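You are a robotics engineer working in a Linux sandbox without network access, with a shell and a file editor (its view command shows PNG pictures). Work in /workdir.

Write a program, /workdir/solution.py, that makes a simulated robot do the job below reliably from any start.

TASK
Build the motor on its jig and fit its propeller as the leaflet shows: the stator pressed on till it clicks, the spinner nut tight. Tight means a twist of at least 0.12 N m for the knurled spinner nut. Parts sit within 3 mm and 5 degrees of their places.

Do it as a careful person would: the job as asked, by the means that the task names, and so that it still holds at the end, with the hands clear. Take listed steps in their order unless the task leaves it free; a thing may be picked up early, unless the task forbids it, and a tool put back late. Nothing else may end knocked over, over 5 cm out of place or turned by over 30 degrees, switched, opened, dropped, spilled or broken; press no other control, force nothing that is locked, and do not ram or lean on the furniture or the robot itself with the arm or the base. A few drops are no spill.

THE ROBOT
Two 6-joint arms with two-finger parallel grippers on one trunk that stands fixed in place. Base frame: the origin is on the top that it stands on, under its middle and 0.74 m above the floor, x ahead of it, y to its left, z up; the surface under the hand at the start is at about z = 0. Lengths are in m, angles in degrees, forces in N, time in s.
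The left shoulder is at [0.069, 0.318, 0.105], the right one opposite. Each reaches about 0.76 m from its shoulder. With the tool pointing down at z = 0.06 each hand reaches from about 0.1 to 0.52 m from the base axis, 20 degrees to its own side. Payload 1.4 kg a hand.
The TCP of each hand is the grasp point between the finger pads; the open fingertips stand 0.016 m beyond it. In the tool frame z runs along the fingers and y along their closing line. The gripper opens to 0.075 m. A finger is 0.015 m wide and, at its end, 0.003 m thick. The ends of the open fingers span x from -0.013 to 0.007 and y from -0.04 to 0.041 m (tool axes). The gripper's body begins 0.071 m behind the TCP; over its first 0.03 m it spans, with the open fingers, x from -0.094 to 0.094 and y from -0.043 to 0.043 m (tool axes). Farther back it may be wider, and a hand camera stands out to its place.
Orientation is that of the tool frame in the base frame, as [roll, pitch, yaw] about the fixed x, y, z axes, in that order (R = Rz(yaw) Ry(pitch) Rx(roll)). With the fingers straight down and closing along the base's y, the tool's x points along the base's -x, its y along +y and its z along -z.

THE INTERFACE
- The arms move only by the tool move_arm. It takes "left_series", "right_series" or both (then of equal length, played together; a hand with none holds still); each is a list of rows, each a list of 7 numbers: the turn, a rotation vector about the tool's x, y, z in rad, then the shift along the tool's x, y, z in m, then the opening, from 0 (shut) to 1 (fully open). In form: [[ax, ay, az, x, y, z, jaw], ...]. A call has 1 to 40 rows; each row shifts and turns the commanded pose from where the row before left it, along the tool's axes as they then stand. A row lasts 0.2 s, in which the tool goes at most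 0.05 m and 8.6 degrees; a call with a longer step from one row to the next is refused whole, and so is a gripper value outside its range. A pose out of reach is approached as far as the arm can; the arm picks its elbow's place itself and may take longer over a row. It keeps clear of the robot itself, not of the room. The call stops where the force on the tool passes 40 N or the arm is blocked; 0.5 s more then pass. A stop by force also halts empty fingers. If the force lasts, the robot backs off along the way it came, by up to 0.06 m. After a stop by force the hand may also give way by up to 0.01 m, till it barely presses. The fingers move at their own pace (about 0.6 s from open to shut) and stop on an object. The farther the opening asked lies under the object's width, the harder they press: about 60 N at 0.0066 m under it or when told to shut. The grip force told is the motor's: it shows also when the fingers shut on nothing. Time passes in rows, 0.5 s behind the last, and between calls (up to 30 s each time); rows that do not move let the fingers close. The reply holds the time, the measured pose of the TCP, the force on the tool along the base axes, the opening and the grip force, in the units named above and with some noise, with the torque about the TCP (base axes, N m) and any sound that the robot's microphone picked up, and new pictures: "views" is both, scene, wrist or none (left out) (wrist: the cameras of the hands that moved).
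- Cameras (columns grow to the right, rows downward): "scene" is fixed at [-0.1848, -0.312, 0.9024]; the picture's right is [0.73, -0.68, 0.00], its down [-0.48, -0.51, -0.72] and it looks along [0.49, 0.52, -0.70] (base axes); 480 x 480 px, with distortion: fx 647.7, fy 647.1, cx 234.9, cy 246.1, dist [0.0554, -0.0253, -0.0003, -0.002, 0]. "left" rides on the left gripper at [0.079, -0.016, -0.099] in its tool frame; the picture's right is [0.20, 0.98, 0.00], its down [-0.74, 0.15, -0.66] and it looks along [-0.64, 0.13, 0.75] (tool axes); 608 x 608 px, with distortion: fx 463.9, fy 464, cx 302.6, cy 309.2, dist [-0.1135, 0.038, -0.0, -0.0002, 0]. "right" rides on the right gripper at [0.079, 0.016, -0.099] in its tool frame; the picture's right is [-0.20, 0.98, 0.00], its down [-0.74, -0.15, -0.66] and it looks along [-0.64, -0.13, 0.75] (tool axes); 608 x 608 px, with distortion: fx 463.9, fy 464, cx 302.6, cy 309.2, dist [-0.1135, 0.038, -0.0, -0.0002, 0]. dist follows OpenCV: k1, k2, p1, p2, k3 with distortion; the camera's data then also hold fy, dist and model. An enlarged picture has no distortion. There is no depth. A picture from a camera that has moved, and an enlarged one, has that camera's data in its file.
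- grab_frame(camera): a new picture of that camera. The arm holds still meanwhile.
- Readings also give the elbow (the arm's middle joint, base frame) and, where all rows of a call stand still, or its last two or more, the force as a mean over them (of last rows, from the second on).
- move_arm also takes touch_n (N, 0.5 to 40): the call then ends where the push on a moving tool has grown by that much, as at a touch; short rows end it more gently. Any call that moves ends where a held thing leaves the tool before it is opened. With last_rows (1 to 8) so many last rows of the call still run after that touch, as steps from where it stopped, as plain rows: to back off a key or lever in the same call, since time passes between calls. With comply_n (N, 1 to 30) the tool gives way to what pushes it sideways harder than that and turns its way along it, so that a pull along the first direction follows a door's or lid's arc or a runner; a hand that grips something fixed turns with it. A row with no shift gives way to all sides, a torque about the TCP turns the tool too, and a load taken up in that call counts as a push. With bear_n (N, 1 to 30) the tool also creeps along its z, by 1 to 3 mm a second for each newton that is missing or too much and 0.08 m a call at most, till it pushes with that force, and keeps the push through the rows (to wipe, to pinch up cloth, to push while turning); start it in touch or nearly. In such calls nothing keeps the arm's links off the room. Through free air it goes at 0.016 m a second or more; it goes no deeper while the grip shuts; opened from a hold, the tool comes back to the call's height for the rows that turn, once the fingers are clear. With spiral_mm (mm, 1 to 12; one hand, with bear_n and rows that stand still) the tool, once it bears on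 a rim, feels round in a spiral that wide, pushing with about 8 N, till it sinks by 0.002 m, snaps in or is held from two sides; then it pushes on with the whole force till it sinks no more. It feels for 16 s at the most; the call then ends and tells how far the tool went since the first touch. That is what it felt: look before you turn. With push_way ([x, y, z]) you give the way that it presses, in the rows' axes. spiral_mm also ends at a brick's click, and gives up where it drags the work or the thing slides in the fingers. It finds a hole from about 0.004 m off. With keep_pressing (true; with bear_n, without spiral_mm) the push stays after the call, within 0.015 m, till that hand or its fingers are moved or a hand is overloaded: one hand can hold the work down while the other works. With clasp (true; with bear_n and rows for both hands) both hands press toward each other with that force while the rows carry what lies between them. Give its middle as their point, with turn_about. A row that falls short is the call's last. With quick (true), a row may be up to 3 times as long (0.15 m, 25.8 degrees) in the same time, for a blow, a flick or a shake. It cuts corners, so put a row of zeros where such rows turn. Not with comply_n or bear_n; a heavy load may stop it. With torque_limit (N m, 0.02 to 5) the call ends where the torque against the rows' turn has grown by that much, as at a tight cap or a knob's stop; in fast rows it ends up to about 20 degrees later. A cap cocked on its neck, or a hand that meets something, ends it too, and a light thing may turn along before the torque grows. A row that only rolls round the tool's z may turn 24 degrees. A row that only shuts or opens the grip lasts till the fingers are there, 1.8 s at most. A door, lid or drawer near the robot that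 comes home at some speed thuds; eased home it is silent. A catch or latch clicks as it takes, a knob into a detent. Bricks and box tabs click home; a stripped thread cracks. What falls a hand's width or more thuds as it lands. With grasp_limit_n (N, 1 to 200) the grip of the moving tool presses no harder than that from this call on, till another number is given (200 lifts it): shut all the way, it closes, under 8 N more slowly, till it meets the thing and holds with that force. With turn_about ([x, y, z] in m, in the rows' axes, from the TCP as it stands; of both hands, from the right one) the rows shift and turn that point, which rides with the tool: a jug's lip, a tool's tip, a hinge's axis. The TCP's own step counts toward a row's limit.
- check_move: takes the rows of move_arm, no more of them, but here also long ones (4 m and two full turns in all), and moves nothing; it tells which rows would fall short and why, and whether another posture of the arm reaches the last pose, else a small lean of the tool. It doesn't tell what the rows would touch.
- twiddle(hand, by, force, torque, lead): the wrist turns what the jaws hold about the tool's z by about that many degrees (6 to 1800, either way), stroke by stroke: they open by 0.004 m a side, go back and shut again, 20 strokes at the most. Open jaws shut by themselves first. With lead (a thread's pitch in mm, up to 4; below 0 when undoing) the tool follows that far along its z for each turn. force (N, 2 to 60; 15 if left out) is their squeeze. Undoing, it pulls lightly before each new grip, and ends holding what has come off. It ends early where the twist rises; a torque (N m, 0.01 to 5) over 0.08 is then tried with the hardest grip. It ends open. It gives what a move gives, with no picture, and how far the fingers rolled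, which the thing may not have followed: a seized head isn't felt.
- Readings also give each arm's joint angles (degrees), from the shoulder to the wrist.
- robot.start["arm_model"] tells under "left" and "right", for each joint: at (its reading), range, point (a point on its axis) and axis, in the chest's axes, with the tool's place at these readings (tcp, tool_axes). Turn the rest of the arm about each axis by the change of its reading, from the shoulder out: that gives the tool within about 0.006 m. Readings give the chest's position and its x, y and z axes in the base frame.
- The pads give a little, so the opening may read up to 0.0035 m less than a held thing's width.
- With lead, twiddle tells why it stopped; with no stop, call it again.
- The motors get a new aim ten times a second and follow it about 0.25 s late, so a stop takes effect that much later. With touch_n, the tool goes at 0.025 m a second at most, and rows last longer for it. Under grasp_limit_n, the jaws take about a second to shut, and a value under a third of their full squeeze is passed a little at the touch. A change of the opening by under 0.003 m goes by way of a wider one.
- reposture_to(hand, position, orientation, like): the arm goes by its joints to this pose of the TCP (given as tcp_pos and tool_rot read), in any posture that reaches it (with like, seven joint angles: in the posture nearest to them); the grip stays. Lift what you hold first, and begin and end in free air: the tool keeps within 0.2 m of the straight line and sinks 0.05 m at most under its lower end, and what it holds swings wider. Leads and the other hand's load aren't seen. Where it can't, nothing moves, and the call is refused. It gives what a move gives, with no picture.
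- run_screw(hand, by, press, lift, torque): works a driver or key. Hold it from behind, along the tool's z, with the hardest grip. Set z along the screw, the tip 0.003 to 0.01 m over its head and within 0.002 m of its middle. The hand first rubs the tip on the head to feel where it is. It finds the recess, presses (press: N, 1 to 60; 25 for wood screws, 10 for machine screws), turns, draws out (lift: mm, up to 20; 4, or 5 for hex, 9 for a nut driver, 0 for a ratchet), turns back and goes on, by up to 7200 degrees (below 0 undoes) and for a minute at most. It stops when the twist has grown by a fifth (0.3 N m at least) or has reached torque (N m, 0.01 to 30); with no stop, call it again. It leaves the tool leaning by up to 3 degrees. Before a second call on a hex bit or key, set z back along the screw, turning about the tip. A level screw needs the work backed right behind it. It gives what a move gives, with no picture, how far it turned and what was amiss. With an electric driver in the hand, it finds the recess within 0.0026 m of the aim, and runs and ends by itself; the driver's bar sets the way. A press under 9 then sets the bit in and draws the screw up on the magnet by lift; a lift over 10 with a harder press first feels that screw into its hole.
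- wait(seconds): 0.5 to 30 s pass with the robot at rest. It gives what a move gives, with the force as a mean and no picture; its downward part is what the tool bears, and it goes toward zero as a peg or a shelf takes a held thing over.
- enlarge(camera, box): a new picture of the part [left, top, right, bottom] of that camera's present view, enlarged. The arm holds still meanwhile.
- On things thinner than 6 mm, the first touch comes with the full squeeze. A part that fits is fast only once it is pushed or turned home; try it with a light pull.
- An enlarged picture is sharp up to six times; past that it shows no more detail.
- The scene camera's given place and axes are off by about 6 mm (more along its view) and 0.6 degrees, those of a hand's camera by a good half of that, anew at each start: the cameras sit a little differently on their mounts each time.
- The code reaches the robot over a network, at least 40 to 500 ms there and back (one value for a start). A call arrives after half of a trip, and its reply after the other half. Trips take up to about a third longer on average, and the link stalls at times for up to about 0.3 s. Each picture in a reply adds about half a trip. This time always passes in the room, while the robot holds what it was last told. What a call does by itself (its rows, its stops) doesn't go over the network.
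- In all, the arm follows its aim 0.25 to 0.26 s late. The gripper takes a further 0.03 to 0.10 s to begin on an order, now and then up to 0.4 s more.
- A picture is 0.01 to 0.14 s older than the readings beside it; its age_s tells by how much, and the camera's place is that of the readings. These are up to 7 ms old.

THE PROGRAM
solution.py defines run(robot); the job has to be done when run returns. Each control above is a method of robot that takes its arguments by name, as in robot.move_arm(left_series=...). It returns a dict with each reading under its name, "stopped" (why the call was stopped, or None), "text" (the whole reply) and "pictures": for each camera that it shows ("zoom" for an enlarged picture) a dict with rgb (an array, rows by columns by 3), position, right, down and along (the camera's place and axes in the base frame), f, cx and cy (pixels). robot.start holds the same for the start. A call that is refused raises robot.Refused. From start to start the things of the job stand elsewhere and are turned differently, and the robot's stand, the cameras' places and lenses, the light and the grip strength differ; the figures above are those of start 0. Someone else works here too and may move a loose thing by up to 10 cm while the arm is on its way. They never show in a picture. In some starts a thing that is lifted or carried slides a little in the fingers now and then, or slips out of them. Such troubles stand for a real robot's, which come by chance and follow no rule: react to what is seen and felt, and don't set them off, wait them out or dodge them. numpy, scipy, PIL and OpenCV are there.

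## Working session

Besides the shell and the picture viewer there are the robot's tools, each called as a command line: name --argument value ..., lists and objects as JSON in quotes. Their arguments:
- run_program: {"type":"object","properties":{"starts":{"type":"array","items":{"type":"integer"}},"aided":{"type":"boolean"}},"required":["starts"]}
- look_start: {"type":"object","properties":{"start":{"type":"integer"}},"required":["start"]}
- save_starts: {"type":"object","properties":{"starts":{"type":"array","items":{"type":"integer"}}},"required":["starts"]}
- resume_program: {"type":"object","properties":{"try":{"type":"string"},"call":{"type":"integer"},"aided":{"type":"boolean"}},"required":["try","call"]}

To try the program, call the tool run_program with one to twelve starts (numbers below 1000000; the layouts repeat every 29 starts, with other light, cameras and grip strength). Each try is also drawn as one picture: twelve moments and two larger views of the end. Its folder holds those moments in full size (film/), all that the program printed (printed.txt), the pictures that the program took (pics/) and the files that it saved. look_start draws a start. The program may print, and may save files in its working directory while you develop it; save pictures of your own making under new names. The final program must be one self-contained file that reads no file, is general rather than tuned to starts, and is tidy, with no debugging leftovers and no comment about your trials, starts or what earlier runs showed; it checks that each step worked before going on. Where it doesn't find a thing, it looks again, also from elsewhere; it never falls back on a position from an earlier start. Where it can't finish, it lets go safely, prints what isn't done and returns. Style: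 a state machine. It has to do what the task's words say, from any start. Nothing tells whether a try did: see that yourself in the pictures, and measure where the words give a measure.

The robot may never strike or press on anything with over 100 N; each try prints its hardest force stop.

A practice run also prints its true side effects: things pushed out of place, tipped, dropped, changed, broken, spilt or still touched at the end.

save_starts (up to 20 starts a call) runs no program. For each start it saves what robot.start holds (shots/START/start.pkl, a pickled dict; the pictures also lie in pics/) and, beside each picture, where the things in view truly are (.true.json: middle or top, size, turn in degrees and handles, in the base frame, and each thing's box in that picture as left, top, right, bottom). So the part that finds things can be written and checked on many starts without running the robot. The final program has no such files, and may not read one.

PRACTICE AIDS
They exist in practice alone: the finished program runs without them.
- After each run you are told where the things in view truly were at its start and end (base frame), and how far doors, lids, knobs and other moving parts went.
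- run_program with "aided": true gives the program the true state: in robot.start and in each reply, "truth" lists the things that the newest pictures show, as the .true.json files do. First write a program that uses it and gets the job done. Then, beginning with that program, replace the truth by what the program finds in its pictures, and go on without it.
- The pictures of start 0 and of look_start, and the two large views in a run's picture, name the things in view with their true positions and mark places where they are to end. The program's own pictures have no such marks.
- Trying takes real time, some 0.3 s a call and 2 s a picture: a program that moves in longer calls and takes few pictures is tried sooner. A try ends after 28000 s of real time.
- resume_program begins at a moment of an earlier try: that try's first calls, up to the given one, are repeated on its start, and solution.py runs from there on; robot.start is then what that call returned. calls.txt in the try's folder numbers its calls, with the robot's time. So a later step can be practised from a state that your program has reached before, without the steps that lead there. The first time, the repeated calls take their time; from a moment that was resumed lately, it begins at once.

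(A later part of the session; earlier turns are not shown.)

```bash
cd /workdir && grep -v " about \|route" runs/035_start20/out.txt | grep -B12 -A14 "TROUBLE" | cut -c1-170; echo; grep -v " about \|route" runs/035_start22/out.txt | sed -n '/== GRASP rotor/,/== FIND prop/p' | grep -v "jig with" | cut -c1-190
```

```text
 814.9 == FIND spinner nut
 814.9 == INSPECT spinner nut
 814.9    grasp by right direct False roll 0 lean 24 strip 
 827.6    #182 spinner nut [551.4 -39.3  -0.9] tilt [-0.6  0.5] yaw 0.0 sup 0.85 moved [-0.2 -0.4  0.1]
 827.6    grasp by right direct False roll 0 lean 24 strip 
 827.6 == GRASP spinner nut
 834.9    #183 spinner nut [553.7 -35.8   4.5] tilt [-2.8 -0.7] yaw -0.0 sup 0.58 moved [2.3 3.4 5.4]
 834.9    #184 spinner nut [555.4 -35.    2.8] tilt [-0.8 -0. ] yaw 0.0 sup 0.62 moved [3.9 4.3 3.7]
 839.9    #185 spinner nut [552.4 -35.3   2. ] tilt [-1.6 -0.2] yaw -0.0 sup 0.6 moved [-2.9 -0.3 -0.8]
 839.9    #186 spinner nut [552.6 -35.3   0.4] tilt [-1.   0.5] yaw 0.0 sup 0.83 moved [-2.7 -0.3 -2.4]
 870.2    #187 spinner nut [553.8 -37.4  -1.5] tilt [-0.2  0.7] yaw 0.0 sup 0.85 moved [ 1.2 -2.1 -1.9]
 879.1    #188 spinner nut [552.8 -38.3  -0.9] tilt [-0.6  0.2] yaw 0.0 sup 0.88 moved [-1.1 -0.9  0.6]
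 883.3 !! TROUBLE GRASP the fingers did not close on the spinner nut 
 883.3 == RECOVER spinner nut
 888.1 == FIND spinner nut
 888.1 == INSPECT spinner nut
 888.1    grasp by left direct False roll 0 lean 33 strip 
 904.3    #190 spinner nut [556.7 -47.6   9.5] tilt [-1.4  0.7] yaw 0.0 sup 0.84 moved [-6.1  0.1  7.6]
 904.3    grasp by left direct False roll 10 lean 36 strip 
 904.3 == GRASP spinner nut
 913.4    #191 spinner nut [557.6 -47.7  10.1] tilt [-1.9  0.6] yaw 0.0 sup 0.86 moved [ 0.9 -0.1  0.6]
 917.0    #192 spinner nut [557.4 -47.2  11. ] tilt [-2.   0.9] yaw 0.0 sup 0.85 moved [-0.3  0.5  1. ]
 943.8    #193 spinner nut [557.  -46.1   9.7] tilt [-1.5  0.7] yaw 0.0 sup 0.83 moved [-0.4  1.1 -1.3]
 947.5    closed [ 3.3  0.5 19.7] w 20.3 58.1
 949.3    #194 spinner nut [557.5 -46.1  23.7] tilt [-3.1  0.6] yaw -0.1 sup 0.86 moved [ 2.1 -0.3 -0.1]
 949.3 == RELAY spinner nut
 959.3    #195 spinner nut [179.5  20.3  75.7] tilt [0.2 0.3] yaw -42.5 sup 0.91 moved [-0. -0.  0.]

 749.2 == GRASP rotor bell
 756.7    #142 rotor bell [251.4  26.7   3.8] tilt [12.9 -9.4] yaw 20.0 sup 0.81 moved [-0.  -0.6  1.2]
 760.2    #143 rotor bell [250.2  25.8   4.1] tilt [12.8 -9.5] yaw 19.8 sup 0.79 moved [-1.3 -0.9  0.3]
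 763.8    #144 rotor bell [250.3  25.4   4.3] tilt [12.8 -9.5] yaw 19.8 sup 0.76 moved [ 0.1 -0.3  0.2]
 768.1    closed [ 5.   1.2 28.2] w 53.9 58.7
 769.8    #145 rotor bell [248.4  28.8  14.4] tilt [ 13.7 -10.2] yaw 20.4 sup 0.72 moved [0.2 2.1 0. ]
 769.8 == RELAY rotor bell
 780.4    #146 rotor bell [119.7   0.6  74.4] tilt [ 0.2 -0.1] yaw -45.2 sup 0.75 moved [-0.1  0.2  0. ]
 794.2 == INSPECT rotor bell
 794.2    grasp by left direct True roll 30 lean -3 strip 
 798.9    #148 rotor bell [123.4  20.3   3.1] tilt [0.7 0.7] yaw 16.0 sup 0.82 moved [-0.7  0.2  0.7]
 798.9    grasp by left direct True roll 30 lean 0 strip 
 798.9 == GRASP rotor bell
 804.5    #149 rotor bell [121.7  18.    3.6] tilt [0.5 1.1] yaw 15.6 sup 0.87 moved [-1.7 -2.3  0.5]
 808.3    #150 rotor bell [121.4  18.    3.9] tilt [0.4 1.1] yaw 15.9 sup 0.81 moved [-0.3  0.   0.3]
 811.5    #151 rotor bell [121.   18.    3.9] tilt [0.4 1.1] yaw 15.8 sup 0.81 moved [-0.4 -0.  -0. ]
 815.1    closed [ 0.4 -0.7 33.8] w 53.0 58.9
 816.8    #152 rotor bell [120.7  21.2  13.8] tilt [ 1.2 -2.1] yaw 40.6 sup 0.33 moved [-0.1  0.4  0. ]
 816.8 == FIT rotor bell
 824.4    #153 rotor bell [275.9 249.4  77.3] tilt [ 0.7 -1.3] yaw 51.1 sup 0.32 moved [-0.1  0.2  0.7]
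 824.4 REL rotor bell [-0.1  0.7 76.9] [0.3 0.1] yaw -40.2 hold [ 0.4  0.  33.8] [0.5 1.1] lag [-0.7 -0.3 -0.4] F [2.1, 0.4, 1.7]
 832.1    #155 rotor bell [275.6 249.8  65.6] tilt [ 1.1 -1.7] yaw 51.1 sup 0.35 moved [-0.2  0.1  0.2]
 832.1 REL rotor bell [-0.2  0.8 65.6] [-0.2  0.2] yaw -40.0 hold [ 0.4  0.  33.8] [0.5 1.1] lag [-1.1 -0.7  0.2] F [0.8, -0.3, 0.6]
 838.5    #157 rotor bell [276.8 249.2  53.2] tilt [-0.  -1.8] yaw 76.0 sup 0.34 moved [-0.1  0.1  1.5]
 838.5 REL rotor bell [-0.4 -0.3 52.1] [-0.2  0.2] yaw -40.0 hold [ 0.4  0.  33.8] [0.5 1.1] lag [-0.5 -1.4  1. ] F [-1.0, 0.5, 0.3]
 843.4    #159 rotor bell [276.9 249.5  46.8] tilt [-0.4 -1.7] yaw 50.9 sup 0.32 moved [-0.1  0.1  1.7]
 843.4 REL rotor bell [-0.3 -0.1 46.1] [-0.2  0.4] yaw -40.0 hold [ 0.4  0.  33.8] [0.5 1.1] lag [-0.6 -1.1 12.5] F [0.9, 0.4, 10.6]
 851.0    #161 rotor bell [276.6 249.9  45.4] tilt [ 0.5 -2. ] yaw 70.4 sup 0.32 moved [-0.3  0.2  0.5]
 851.0 REL rotor bell [-0.1 -0.  46. ] [-0.5  0.7] yaw -40.1 hold [ 0.4  0.  33.8] [0.5 1.1] lag [-1.  -0.9 15.9] F [0.1, -1.0, 12.9]
 858.5    reply left  F [ 0.4 -0.5 16.3] T [-0.06, 0.17, -0.02] roll 1.5
 858.5    #163 rotor bell [276.6 249.6  45.7] tilt [-0.2 -2. ] yaw 51.2 sup 0.32 moved [-0.2  0.2  1.1]
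 858.5 REL rotor bell [-0.1  0.1 45.9] [-0.4  0.9] yaw -40.2 hold [ 0.4  0.  33.8] [0.5 1.1] lag [-1.2 -1.2 18.7] F [0.4, -0.5, 16.3]
 864.3    reply left  F [ 1.3 -0.4 16.2] T [-0.06, 0.15, -0.01] roll 1.5
 865.8    reply left  F [ 2.3 -1.8 18.7] T [-0.06, 0.2, 0.01] roll 1.5
 865.8    #165 rotor bell [276.5 249.9  44.9] tilt [ 0.1 -2.1] yaw 70.4 sup 0.33 moved [-0.3  0.2  0.9]
 865.8 REL rotor bell [ 0.   0.  45.8] [-0.5  1.1] yaw -40.1 hold [ 0.4  0.  33.8] [0.5 1.1] lag [-1.3 -0.9 22.3] F [2.3, -1.8, 18.7]
 871.7    reply left  F [ 1.2 -1.3 18.8] T [-0.06, 0.19, 0.03] roll 1.5
 871.7 !! TROUBLE FIT the rotor bell does not go home 
 871.7 == RECOVER rotor bell
 876.5 == CHECK rotor bell
 879.7    #168 rotor bell [276.5 248.7  36.3] tilt [-0.   0.2] yaw 110.5 sup 0.87 moved [-0.  -0.1 -0.8]
 879.7    #169 rotor bell [276.4 248.7  36.4] tilt [0.  0.2] yaw 110.5 sup 0.86 moved [-0.1 -0.  -5.8]
 879.7    #170 rotor bell [276.1 249.1  46.4] tilt [ 1.4 -1.1] yaw 70.1 sup 0.36 moved [-0.4  0.3 -0.8]
 879.7    #171 rotor bell [275.1 251.3  51.1] tilt [-0.8 -1.3] yaw 70.0 sup 0.24 moved [-1.5  2.5 -1. ]
 879.7    #172 rotor bell [274.9 251.1  56.2] tilt [ 0.1 -0.4] yaw 78.2 sup 0.19 moved [-1.7  2.4 -0.9]
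 879.7    #173 rotor bell [275.4 250.9  61. ] tilt [-0.6 -0.2] yaw 90.7 sup 0.16 moved [-1.2  2.2 -1.1]
 879.7 == FIND propeller
```

```bash
cd /workdir && wc -l src/*.py xg.py && ls runs | tail -20 && cat mk.sh && cat ed.py
```

```text
   147 src/a_geom.py
   434 src/b_vision.py
   227 src/c_shapes.py
   273 src/d_arm.py
   160 src/e_bench.py
   314 src/f_plan.py
   814 src/g_job.py
    94 xg.py
  2463 total
034_start59
034_start60
034_start61
034_start62
034_start64
034_start65
034_start67
034_start68
035_start20
035_start21
035_start22
035_start23
035_start24
035_start25
035_start26
035_start27
035_start28
035_start69
035_start70
035_start73
#!/bin/bash
cd /workdir; cat src/[a-g]_*.py "$@" > solution.py; python3 -m py_compile solution.py; python3 -m pyflakes solution.py 2>/dev/null | head; wc -l solution.py
def sub(p,a,b,n=1):
    s=open(p).read(); assert s.count(a)>=1,(p,a); assert n==0 or s.count(a)==n,(p,a,s.count(a)); open(p,'w').write(s.replace(a,b))
def between(p,a,b,new):
    s=open(p).read(); i=s.index(a); j=s.index(b,i) if b else len(s); open(p,'w').write(s[:i]+new+s[j:])
A,B,C,D,E,F,G=['/workdir/src/'+n for n in ('a_geom.py','b_vision.py','c_shapes.py','d_arm.py','e_bench.py','f_plan.py','g_job.py')]
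X='/workdir/xg.py'
```

```bash
cd /workdir && cat src/a_geom.py src/b_vision.py
```

```text
from enum import Enum, auto
from functools import cached_property, lru_cache, partial
from itertools import product

import cv2
import numpy as np
from scipy.optimize import least_squares
from scipy.spatial import ConvexHull
from scipy.spatial.transform import Rotation

MM = 1e-3
DEG = np.pi / 180
UP = np.array([0.0, 0.0, 1.0])


# ---------------------------------------------------------------- rigid poses

def pose(position=(0, 0, 0), rotation=None):
    out = np.eye(4)
    out[:3, 3] = position
    if rotation is not None:
        out[:3, :3] = rotation
    return out


def spin(vector):
    return cv2.Rodrigues(np.asarray(vector, float))[0]


def spin_vector(rotation):
    return Rotation.from_matrix(rotation).as_rotvec()


def upright(x, y, z, yaw=0.0):
    return pose((x, y, z), spin(UP * yaw))


def inverse(frame):
    return pose(-frame[:3, :3].T @ frame[:3, 3], frame[:3, :3].T)


def carry(frame, points):
    return np.asarray(points, float) @ frame[:3, :3].T + frame[:3, 3]


def shifted(frame, offset):
    return pose(frame[:3, 3] + offset, frame[:3, :3])


def unit(vector):
    return vector / (np.linalg.norm(vector, axis=-1, keepdims=True) + 1e-12)


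def turn_between(a, b):
    axis = np.cross(a, b)
    return spin(unit(axis) * np.arctan2(np.linalg.norm(axis), np.dot(a, b)))


def wrap(angle, period=2 * np.pi):
    return (angle + period / 2) % period - period / 2


def heading(frame):
    return np.arctan2(frame[1, 0], frame[0, 0])


def tilt_of(frame):
    return np.arccos(np.clip(frame[2, 2], -1, 1))


def apart(a, b):
    """The distance between points as seen from above."""
    return np.linalg.norm(a[..., :2] - b[..., :2], axis=-1)


def level_way(angle):
    return np.array([np.cos(angle), np.sin(angle), 0.0])


def swung(frame, centre, turn):
    """The frame, turned about a point by a rotation vector."""
    return pose(centre, spin(turn)) @ shifted(frame, -centre)


def distance_to_line(points, start, end):
    along = np.clip((points - start) @ (end - start) / ((end - start) @ (end - start)), 0, 1)
    return np.linalg.norm(points - start - along[:, None] * (end - start), axis=1)


def fingers_down(yaw, lean=0.0):
    """Tool axes with the camera facing along yaw and the fingers leaning that way."""
    return spin(UP * yaw) @ spin((0, -lean, 0)) @ np.diag([-1.0, 1.0, -1.0])


# ---------------------------------------------------------------- kinematics

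UPPER_ARM, FOREARM, FOREARM_BEND = 0.264, 0.25224, 13.76 * DEG
SHOULDER_OUT, WRIST_LINK, HAND_LENGTH, FINGER_OFFSET = 0.02, 0.074, 0.1663, 0.044
JOINT_LOW = np.array([-148, -88, 2, -88, -88, -118]) * DEG
JOINT_HIGH = np.array([148, 118, 150, 88, 88, 118]) * DEG


def to_polar(base, tool):
    """Azimuth, radius and height of the wrist about the arm's base; pitch, swing and roll."""
    x, z = tool[:3, 0], tool[:3, 2]
    wrist = tool[:3, 3] - FINGER_OFFSET * x - HAND_LENGTH * z - base
    azimuth = np.arctan2(wrist[1], wrist[0])
    out = np.array([np.cos(azimuth), np.sin(azimuth), 0.0])
    swing = np.arcsin(np.clip(z[1] * out[0] - z[0] * out[1], -1, 1))
    pitch = np.arctan2(z @ out, z[2]) % (2 * np.pi)
    rest = np.cos(pitch) * out - np.sin(pitch) * UP
    roll = np.arctan2(np.linalg.det([z, rest, x]), x @ rest)
    return np.array([azimuth, np.hypot(wrist[0], wrist[1]), wrist[2], pitch, swing, roll])


def from_polar(base, polar):
    azimuth, radius, height, pitch, swing, roll = polar
    axes = spin(UP * azimuth) @ spin((0, pitch, 0)) @ spin((-swing, 0, 0)) @ spin(UP * roll)
    wrist = base + (radius * np.cos(azimuth), radius * np.sin(azimuth), height)
    return pose(wrist + FINGER_OFFSET * axes[:, 0] + HAND_LENGTH * axes[:, 2], axes)


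def polar_joints(polar):
    """Joint angles of a polar pose, and how much farther the arm could stretch."""
    azimuth, radius, height, pitch, swing, roll = polar
    out = radius - SHOULDER_OUT - WRIST_LINK * np.sin(pitch)
    up = height - WRIST_LINK * np.cos(pitch)
    span = np.hypot(out, up)
    bend = np.arccos(np.clip((span ** 2 - UPPER_ARM ** 2 - FOREARM ** 2) / (2 * UPPER_ARM * FOREARM), -1, 1))
    shoulder = np.arctan2(out, up) - np.arctan2(FOREARM * np.sin(bend), UPPER_ARM + FOREARM * np.cos(bend))
    elbow = bend + FOREARM_BEND
    return np.array([azimuth, shoulder, elbow, pitch - shoulder - elbow, swing, roll]), UPPER_ARM + FOREARM - span


def joints_polar(joints):
    azimuth, shoulder, elbow, wrist, swing, roll = joints
    forearm, pitch = shoulder + elbow - FOREARM_BEND, shoulder + elbow + wrist
    radius = SHOULDER_OUT + UPPER_ARM * np.sin(shoulder) + FOREARM * np.sin(forearm) + WRIST_LINK * np.sin(pitch)
    height = UPPER_ARM * np.cos(shoulder) + FOREARM * np.cos(forearm) + WRIST_LINK * np.cos(pitch)
    return np.array([azimuth, radius, height, pitch, swing, roll])


def polar_slack(polar):
    """Room to the nearest limit, counted in degrees or in millimetres of stretch."""
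    joints, stretch = polar_joints(polar + (0, 0, 0.012, 0, 0, 0))
    return min(np.min(joints - JOINT_LOW) / DEG, np.min(JOINT_HIGH - joints) / DEG, stretch / MM)


# ---------------------------------------------------------------- pictures

CHANNELS = np.float32([[0.0, 0.0, 0.0], [1 / 3, 1 / 3, 1 / 3], [1.0, -1.0, 0.0], [0.5, 0.5, -1.0]])
ANY, LIGHT, WARM, YELLOW = 0, 1, 2, 3
BOTH, NEAR, FAR = 0, 1, -1
BINS = 16

# Ranges of redness, blueness and brightness, as logarithms and compared with the bench's mat.
PAINTS = dict(
    mat=((-0.09, 0.09), (-0.05, 0.05), (-0.8, 0.55)),
    cream=((0.17, 0.42), (-0.16, 0.0), (-0.45, 0.9)),
    backdrop=((-0.09, 0.42), (-0.16, 0.05), (-0.6, 0.9)),
    steel=((0.11, 0.34), (-0.01, 0.12), (-1.0, 0.7)),
    black=((0.11, 0.38), (-0.04, 0.13), (-2.2, -0.4)),
    teal=((-1.2, -0.14), (-0.06, 0.14), (-1.6, 0.1)),
    seal=((0.38, 1.2), (-0.1, 0.08), (-1.3, 0.2)),
    red=((0.9, 2.6), (-0.3, 0.12), (-1.7, 0.1)),
    brass=((0.15, 0.58), (-1.2, -0.16), (-1.2, 0.4)),
    copper=((0.45, 1.3), (-0.9, -0.12), (-1.4, 0.2)))


class View:
    """A picture with its lens, placed by frame in whatever frame the caller works in."""

    def __init__(self, picture, frame=None):
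        self.rgb = np.asarray(picture['rgb'])
        self.size = self.rgb.shape[0]
        self.focal = np.array([picture['f'], picture.get('fy', picture['f'])], float)
        self.centre = np.array([picture['cx'], picture['cy']], float) - 0.5
        self.dist = np.asarray(picture.get('dist', np.zeros(5)), float)
        if frame is None:
            axes = np.stack([picture['right'], picture['down'], picture['along']], axis=1)
            frame = pose(picture['position'], Rotation.from_matrix(axes).as_matrix())
        self.frame = frame
        self.smooth = cv2.GaussianBlur(self.rgb.astype(np.float32), (0, 0), 0.9)
        self.maps, self.paints = {}, {}

    @property
    def eye(self):
        return self.frame[:3, 3]

    def project(self, points):
        local = (points - self.eye) @ self.frame[:3, :3]
        flat = np.clip(local[..., :2] / np.maximum(local[..., 2:], 1e-3), -3, 3)
        if self.dist.any():
            k1, k2, p1, p2 = self.dist[:4]
            x, y = flat[..., :1], flat[..., 1:]
            r2 = np.minimum(x * x + y * y, 1.2)
            flat = flat * (1 + r2 * (k1 + k2 * r2) + 2 * p1 * y + 2 * p2 * x) + r2 * np.array([p2, p1])
        return flat * self.focal + self.centre

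    def rays(self, pixels):
        flat = (np.asarray(pixels, float) - self.centre) / self.focal
        flat = cv2.undistortPoints(flat.reshape(-1, 1, 2), np.eye(3), self.dist).reshape(flat.shape)
        return np.concatenate([flat, np.ones(flat.shape[:-1] + (1,))], -1) @ self.frame[:3, :3].T

    def on_plane(self, pixels, height):
        rays = self.rays(pixels)
        return self.eye + rays * ((height - self.eye[2]) / np.minimum(rays[..., 2:], -1e-3))

    def scale(self, point):
        """Pixels per metre at that point."""
        return self.focal[0] / max((point - self.eye) @ self.frame[:3, 2], 0.02)

    def shows(self, pixels, margin=2):
        return np.all((pixels >= margin) & (pixels <= self.size - 1 - margin), axis=-1)

    def colours(self, pixels):
        grid = np.float32(pixels).reshape(-1, pixels.shape[-2], 2)
        out = cv2.remap(self.smooth, grid, None, cv2.INTER_LINEAR, borderMode=cv2.BORDER_REPLICATE)
        return out.reshape(pixels.shape[:-1] + (3,))

    def paint(self, name):
        """Which pixels have that paint."""
        if not self.paints:
            level = np.log(self.smooth + 8)
            tones = np.dstack([level[..., 0] - level[..., 1], level[..., 2] - level[..., 1], level.mean(2)])
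            sample = tones[::4, ::4].reshape(-1, 3)
            sample = sample[(sample[:, 0] < -0.13) & (sample[:, 2] > 3.8)]
            mat = np.median(sample, axis=0) if len(sample) > 500 else np.full(3, 9.0)
            for paint, ranges in PAINTS.items():
                self.paints[paint] = cv2.inRange(tones, *(mat + np.transpose(ranges))) > 0
        return self.paints[name]

    def in_plain_sight(self, screens, border=8):
        """Which pixels look past the screens, with a border of so many pixels."""
        ticks = np.arange(self.size // 4) * 4 + 1.5
        far = self.eye + self.rays(np.dstack(np.meshgrid(ticks, ticks)).reshape(-1, 2))
        hidden = np.uint8(hidden_by(screens, far, self.eye)).reshape(len(ticks), -1)
        hidden = cv2.dilate(hidden, np.ones((2 * (border // 4) + 1,) * 2, np.uint8))
        return cv2.resize(hidden, (self.size, self.size), interpolation=cv2.INTER_NEAREST) == 0

    def sample(self, mask, pixels):
        cells = np.clip(np.rint(pixels).astype(int), 0, self.size - 1)
        return mask[cells[..., 1], cells[..., 0]] & self.shows(pixels)

    def edge_maps(self, shrink):
        """For each channel and direction, how clearly an edge runs through each pixel."""
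        if shrink not in self.maps:
            size = self.size // shrink
            small = cv2.resize(self.smooth[:size * shrink, :size * shrink], (size, size), interpolation=cv2.INTER_AREA)
            level = cv2.blur(small.mean(2), (5, 5)) + 25
            gx, gy = (cv2.Sobel(small, cv2.CV_32F, *way, scale=0.25) / level[..., None] for way in ((1, 0), (0, 1)))
            maps = np.zeros((len(CHANNELS), BINS, size, size), np.uint8)
            for k in range(BINS // 2):
                c, s = np.cos(2 * np.pi * k / BINS), np.sin(2 * np.pi * k / BINS)
                across, along = np.float32(c) * gx + np.float32(s) * gy, np.float32(c) * gy - np.float32(s) * gx
                for channel in range(len(CHANNELS)):
                    step, slant = response(across, channel), np.abs(response(along, channel))
                    for index, signed in ((k, step), (k + BINS // 2, step if channel == ANY else -step)):
                        clear = np.maximum(signed - 1.5 * slant, 0)
                        maps[channel, index] = 255 * clear / (clear + 0.05)
            self.maps[shrink] = maps
        return self.maps[shrink]


def response(change, channel):
    if channel == ANY:
        return np.sqrt(np.einsum('...i,...i->...', change, change) / 2)
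    return change @ CHANNELS[channel]


# ---------------------------------------------------------------- shapes

class Barrel:
    """An upright solid or hollow cylinder that hides what lies behind it."""

    def __init__(self, outer, bottom, top, inner=0.0, at=(0.0, 0.0)):
        self.outer, self.bottom, self.top, self.inner = outer * MM, bottom * MM, top * MM, inner * MM
        self.at = np.array([*at, 0.0]) * MM

    def hides(self, points, eye):
        start, way = points - self.at, eye - points
        rise = np.where(np.abs(way[:, 2]) < 1e-9, 1e-9, way[:, 2])
        cuts = np.sort([(self.bottom - start[:, 2]) / rise, (self.top - start[:, 2]) / rise], axis=0)
        first, last = np.maximum(cuts[0], 0), np.minimum(cuts[1], 1)
        start, way = start[:, :2], way[:, :2]
        nearest = np.clip(-(start * way).sum(1) / ((way * way).sum(1) + 1e-12), first, last)
        radii = [np.linalg.norm(start + way * t[:, None], axis=1) for t in (nearest, first, last)]
        return (last > first) & (radii[0] < self.outer) & (np.maximum(radii[1], radii[2]) > self.inner)

    def gap(self, points):
        """About how far each point is from it; below zero inside."""
        aside = np.hypot(points[..., 0] - self.at[0], points[..., 1] - self.at[1]) - self.outer
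        return np.maximum(aside, points[..., 2] - self.top)


class Hull:
    """A convex solid that hides what lies behind it."""

    def __init__(self, corners):
        self.planes = np.unique(np.round(ConvexHull(np.asarray(corners, float) * MM).equations, 7), axis=0)

    def hides(self, points, eye):
        height = points @ self.planes[:, :3].T + self.planes[:, 3]
        rate = (eye - points) @ self.planes[:, :3].T
        cut = -height / np.where(np.abs(rate) < 1e-12, 1e-12, rate)
        return np.where(rate < 0, cut, 0).max(1).clip(0) < np.where(rate >= 0, cut, 1).min(1).clip(None, 1)

    def gap(self, points):
        return (points @ self.planes[:, :3].T + self.planes[:, 3]).max(-1)


class Raised:
    """The solids of a shape, raised by some millimetres."""

    def __init__(self, shape, lift):
        self.shape, self.lift = shape, UP * lift * MM

    def hides(self, points, eye):
        return self.shape.hides(points - self.lift, eye - self.lift)


def block(xs, ys, zs):
    return Hull([(x, y, z) for x in xs for y in ys for z in zs])


def ring(radius, height, count, phase=0):
    angle = phase * DEG + np.arange(count) * 2 * np.pi / count
    return np.stack([radius * np.cos(angle), radius * np.sin(angle), height + 0 * angle], axis=1)


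class Shape:
    """The edges, solids and coloured faces of a thing. It is built in millimetres.

    An edge's channel names what is stronger on its inner side; below zero, on its outer side.
    An edge marked NEAR or FAR counts only where its outer side faces toward or away from the eye.
    """

    def __init__(self, pitch, symmetry=0.0):
        self.pitch, self.symmetry = pitch, symmetry
        self.edges, self.flanks, self.solids, self.faces = [], [], [], []

    def edge(self, points, tangents, outward, channel, weight, side=BOTH):
        rows = np.broadcast_arrays(points * MM, tangents, outward, np.array([[channel, weight, side]]))
        self.edges.append(np.concatenate(rows, axis=1))
        return self

    def circle(self, radius, height, channel=ANY, at=(0.0, 0.0), arc=(0, 360), weight=1.0, side=BOTH):
        span = (arc[1] - arc[0]) * DEG
        count = int(max(radius * span / self.pitch, 2 * span))
        angle = arc[0] * DEG + span * (np.arange(count) + 0.5) / count
        outward = np.stack([np.cos(angle), np.sin(angle), 0 * angle], axis=1)
        return self.edge(outward * radius + (*at, height), np.cross(UP, outward), outward, channel, weight, side)

    def line(self, start, end, channel=ANY, outward=None, weight=1.0, side=BOTH):
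        start, end = np.array(start, float), np.array(end, float)
        count = int(max(np.linalg.norm(end - start) / self.pitch, 2))
        points = start + (end - start) * ((np.arange(count) + 0.5) / count)[:, None]
        tangent = unit(end - start)
        outward = np.cross(tangent, UP) if outward is None else outward
        return self.edge(points, tangent, outward, channel, weight, side)

    def outline(self, corners, height, channel=ANY, weight=1.0, side=BOTH):
        for start, end in zip(corners, [*corners[1:], corners[0]]):
            self.line((*start, height), (*end, height), channel, weight=weight, side=side)
        return self

    def flank(self, low, high, channel=ANY, at=(0.0, 0.0), weight=1.0):
        """The two sides of a cone or cylinder between two (radius, height) pairs."""
        self.flanks.append((np.array([low, high]) * MM, np.array([*at, 0.0]) * MM, channel, weight))
        return self

    def solid(self, *solids):
        self.solids += solids
        return self

    def band(self, paint, share, radius, height):
        """At least that share of a circle about its axis has the paint."""
        self.faces.append((paint, share, ring(radius, height, 10) * MM, False))
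        return self

    def patches(self, paint, share, points):
        """At least that share of the points, which turn with the thing, have the paint."""
        self.faces.append((paint, share, np.array(points) * MM, True))
        return self

    def include(self, other, lift):
        """Take over the edges and solids of another shape, raised by lift."""
        self.edges += [rows + np.eye(12)[2] * lift * MM for rows in other.edges]
        self.flanks += [(ends + (0, lift * MM), *rest) for ends, *rest in other.flanks]
        return self.solid(Raised(other, lift))

    @cached_property
    def radius(self):
        return max(np.hypot(rows[:, 0], rows[:, 1]).max() for rows in self.edges)

    @cached_property
    def turns(self):
        """Turns about its axis that make it look different."""
        step = min(4 * MM / self.radius, 6 * DEG)
        return np.linspace(0, self.symmetry * DEG, max(int(self.symmetry * DEG / step), 1), endpoint=False)

    def hides(self, points, eye):
        hidden = np.zeros(len(points), bool)
        for solid in self.solids:
            hidden |= solid.hides(points, eye)
        return hidden

    def edges_from(self, eye):
        """Rows of point, tangent, outward way, channel and weight, with the flanks as seen from eye."""
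        rows = list(self.edges)
        for ((r0, z0), (r1, z1)), at, channel, weight in self.flanks:
            offset = eye - at
            apart = (r0 + (r1 - r0) * (offset[2] - z0) / (z1 - z0)) / max(np.hypot(offset[0], offset[1]), 1e-6)
            if abs(apart) < 0.95:
                count = int(max((z1 - z0) / MM / self.pitch, 2))
                along = ((np.arange(count) + 0.5) / count)[:, None]
                for angle in np.arctan2(offset[1], offset[0]) + np.arccos(apart) * np.array([-1, 1]):
                    outward = np.array([np.cos(angle), np.sin(angle), 0.0])
                    start, end = at + outward * r0 + UP * z0, at + outward * r1 + UP * z1
                    parts = start + (end - start) * along, unit(end - start), outward, np.array([channel, weight, BOTH])
                    rows.append(np.concatenate(np.broadcast_arrays(*parts), axis=1))
        rows = np.concatenate(rows)
        return rows[rows[:, 11] * (unit(eye - rows[:, :3]) * rows[:, 6:9]).sum(1) >= 0]


def hidden_by(screens, points, eye):
    """Which points are out of sight behind the (shape, frame) pairs."""
    hidden = np.zeros(len(points), bool)
    for shape, frame in screens:
        back = inverse(frame)
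        hidden |= shape.hides(carry(back, points), carry(back, eye))
    return hidden


class Trace:
    """The edge points of a shape that a view should show, and how they lie in the picture."""

    def __init__(self, view, shape, frame, screens=(), margin=3):
        rows = shape.edges_from(carry(inverse(frame), view.eye))
        points = carry(frame, rows[:, :3])
        pixels = view.project(points)
        lifted = points + 0.4 * MM * unit(view.eye - points)
        facing = ~hidden_by([(shape, frame)], lifted, view.eye)
        keep = facing & view.shows(pixels, margin) & ~hidden_by(screens, lifted, view.eye)
        self.share = rows[keep, 10].sum() / max(rows[facing, 10].sum(), 1e-6)
        rows, self.points, self.pixels = rows[keep], points[keep], pixels[keep]
        self.local, self.channel, self.weight = rows[:, :3], rows[:, 9].astype(int), rows[:, 10]
        self.along = unit(view.project(self.points + 1e-5 * rows[:, 3:6] @ frame[:3, :3].T) - self.pixels)
        outward = view.project(self.points + 1e-5 * rows[:, 6:9] @ frame[:3, :3].T) - self.pixels
        normal = self.along[:, ::-1] * (1, -1)
        flip = ((normal * outward).sum(1) > 0) == (self.channel >= 0)
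        self.normal = np.where(flip[:, None], -normal, normal)
        self.channel = np.abs(self.channel)

    def search(self, view, reach):
        """Offset in pixels along each normal to the likeliest edge within reach, and its clearness."""
        stride = max(1.0, reach / 10)
        steps = np.arange(-np.ceil(reach / stride) - 2, np.ceil(reach / stride) + 3) * stride
        line = self.pixels[:, None] + self.normal[:, None] * steps[None, :, None]
        profile = sum(view.colours(line + side * self.along[:, None]) for side in (-1.5, 0, 1.5)) / 3
        change = (profile[:, 2:] - profile[:, :-2]) / (profile.mean((1, 2)) + 25)[:, None, None]
        strength = np.zeros(change.shape[:2])
        for channel in np.unique(self.channel):
            strength[self.channel == channel] = response(change[self.channel == channel], channel)
        before, middle, after = strength[:, :-2], strength[:, 1:-1], strength[:, 2:]
        peak = (middle >= before) & (middle > after) & (middle > 0.012)
        offsets = steps[2:-2] + stride * 0.5 * (after - before) / np.maximum(2 * middle - before - after, 1e-6)
        clear = np.where(peak, middle / (np.abs(middle) + 0.05), 0)
        best = (clear * np.exp(-0.5 * (np.clip(offsets / reach, -9, 9) / 0.7) ** 2)).argmax(1)
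        rows = np.arange(len(best))
        return np.where(peak[rows, best], offsets[rows, best], 0), clear[rows, best]


def scan(view, shape, frames, offsets, screens=(), grain=1.0 * MM, count=1):
    """Try each frame at each offset against the picture's edges; gives the best few that lie apart."""
    shrink = int(np.clip(round(grain * view.scale(frames[0][:3, 3])), 1, 16))
    maps, table = view.edge_maps(shrink), np.zeros((len(frames), len(offsets)))
    for row, frame in zip(table, frames):
        trace = Trace(view, shape, frame, screens, margin=-20)
        if len(trace.points) < 12:
            continue
        pick = np.unique(np.linspace(0, len(trace.points) - 1, 140).astype(int))
        way = np.round(np.arctan2(trace.normal[pick, 1], trace.normal[pick, 0]) * BINS / (2 * np.pi)).astype(int) % BINS
        pixels = view.project(np.float32(trace.points[pick][None] + offsets[:, None]))
        cells = np.clip(((pixels + 0.5) / shrink).astype(int), 0, maps.shape[-1] - 1)
        found = maps[trace.channel[pick], way, cells[..., 1], cells[..., 0]] * view.shows(pixels)
        row[:] = found @ trace.weight[pick] / (255 * trace.weight[pick].sum())
    best, spots = [], view.project(frames[0][:3, 3] + offsets)
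    for _ in range(count):
        row, column = np.unravel_index(table.argmax(), table.shape)
        best.append(shifted(frames[row], offsets[column]))
        table[row, np.linalg.norm(spots - spots[column], axis=1) < 1.6 * shrink] = 0
    return best


def lattice(reach, step, heights=(0.0,)):
    ticks = np.arange(-np.ceil(reach / step), np.ceil(reach / step) + 1) * step
    return np.array([(x, y, z) for x in ticks for y in ticks for z in heights if np.hypot(x, y) <= reach + step])


def nudged(frame, step):
    return pose(frame[:3, 3] + step[:3], spin(step[3:]) @ frame[:3, :3])


def fit(views, shape, frame, slack, screens=(), reach=1.5 * MM, prior=None):
    """Move frame till the shape's edges lie on the pictures' edges.

    slack is how far it is expected to differ from prior: three shifts and three turns.
    Gives the frame, how well its visible edges were found (0 to 1), and the share that is visible.
    """
    prior = frame if prior is None else prior
    stiffness = 1 / np.asarray(slack, float) ** 2
    support = share = 0.0
    for shrink in (1.0, 1.0, 0.7, 0.5, 0.35, 0.25, 0.2):
        rows = []
        for view in views:
            trace = Trace(view, shape, frame, screens)
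            if len(trace.points) >= 8:
                span = max(reach * shrink * view.scale(frame[:3, 3]), 2.5)
                offsets, clear = trace.search(view, span)
                rows.append((view, trace, trace.pixels + trace.normal * offsets[:, None], clear, span))
        if not rows:
            return frame, 0.0, 0.0
        for _ in range(3):
            drift = np.concatenate([frame[:3, 3] - prior[:3, 3], spin_vector(frame[:3, :3] @ prior[:3, :3].T)])
            normal, pull, found = np.diag(stiffness), -stiffness * drift, []
            for view, trace, targets, clear, span in rows:
                points = carry(frame, trace.local)
                pixels = view.project(points)
                miss = ((targets - pixels) * trace.normal).sum(1)
                slope = ((view.project(points + 1e-5 * np.eye(3)[:, None]) - pixels) * trace.normal).sum(2).T / 1e-5
                slope = np.concatenate([slope, np.cross(points - frame[:3, 3], slope)], axis=1)
                weight = trace.weight * clear / (1 + (miss / (0.3 * span)) ** 2) ** 2
                weight = weight * min(1.0, 60 / len(miss)) / (0.25 * span) ** 2
                normal, pull = normal + (slope.T * weight) @ slope, pull + (slope.T * weight) @ miss
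                close = np.exp(-0.5 * (miss / max(0.15 * MM * view.scale(frame[:3, 3]), 0.8)) ** 2)
                found.append(np.average(close * np.minimum(2 * clear, 1), weights=trace.weight))
            frame = nudged(frame, np.linalg.solve(normal, pull))
        support, share = float(np.mean(found)), max(row[1].share for row in rows)
    return frame, support, share


def locate(view, shape, guesses, spread, slack, screens=()):
    """Search for the shape within spread of the guessed frames, then fit it."""
    origin = guesses[0][:3, 3]
    grain = float(np.clip(shape.radius / 25, spread / 16, max(spread / 16, 1.5 * MM)))
    rung = grain * np.linalg.norm(view.eye - origin) / shape.radius
    line, offsets = unit(view.eye - origin), lattice(spread, grain)
    if line[2] < 0.45:
        offsets = offsets @ turn_between(UP, line).T
    depths = np.outer(np.arange(-round(slack[2] / rung), round(slack[2] / rung) + 1) * rung, line)
    count = 3 if len(depths) == 1 else 2 if len(depths) == 3 else 1
    starts = [start for depth in depths for start in scan(view, shape, guesses, offsets + depth, screens, grain, count)]
    return max((fit([view], shape, start, slack, screens, 1.5 * grain) for start in starts), key=lambda found: found[1])


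def spot(view, shape, level, plain, farthest, count=3):
    """Frames on that level where the plain part of the picture has the shape's paints, the likeliest first."""
    paint, _, points, _ = shape.faces[0]
    stride, top = 2 if shape.radius < 0.03 else 3, UP * points[0, 2]
    busy = cv2.blur(np.float32(view.paint(paint) & plain), (31, 31)) > 0.015
    if not busy[::stride, ::stride].any():
        return []
    origins = view.on_plane(np.argwhere(busy[::stride, ::stride])[:, ::-1] * stride, level + top[2]) - top
    origins = origins[np.linalg.norm(origins - view.eye, axis=1) < farthest]
    yaws, scores, turned_yet = np.zeros(len(origins)), np.zeros(len(origins)), False
    for paint, least, points, turning in shape.faces:
        if turning and not turned_yet:
            yaws, turned_yet = np.tile(shape.turns, len(origins)), True
            origins, scores = np.repeat(origins, len(shape.turns), axis=0), np.repeat(scores, len(shape.turns))
        flat = np.exp(1j * yaws)[:, None] * (points[:, 0] + 1j * points[:, 1])
        pixels = view.project(origins[:, None] + np.dstack([flat.real, flat.imag, 0 * flat.real + points[:, 2]]))
        share = view.sample(view.paint(paint) & plain, pixels).sum(1) / np.maximum(view.sample(plain, pixels).sum(1), 0.7 * len(points))
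        origins, yaws, scores = (values[share >= least] for values in (origins, yaws, scores + share))
    found = []
    while len(origins) and len(found) < count:
        apart = np.linalg.norm(origins - origins[scores.argmax()], axis=1)
        best = (apart < 0.004) & (scores > scores.max() - 0.05)
        found.append(upright(*origins[best].mean(0), yaws[scores.argmax()]))
        origins, yaws, scores = (values[apart > min(shape.radius, 0.03) + 0.005] for values in (origins, yaws, scores))
    return found
```

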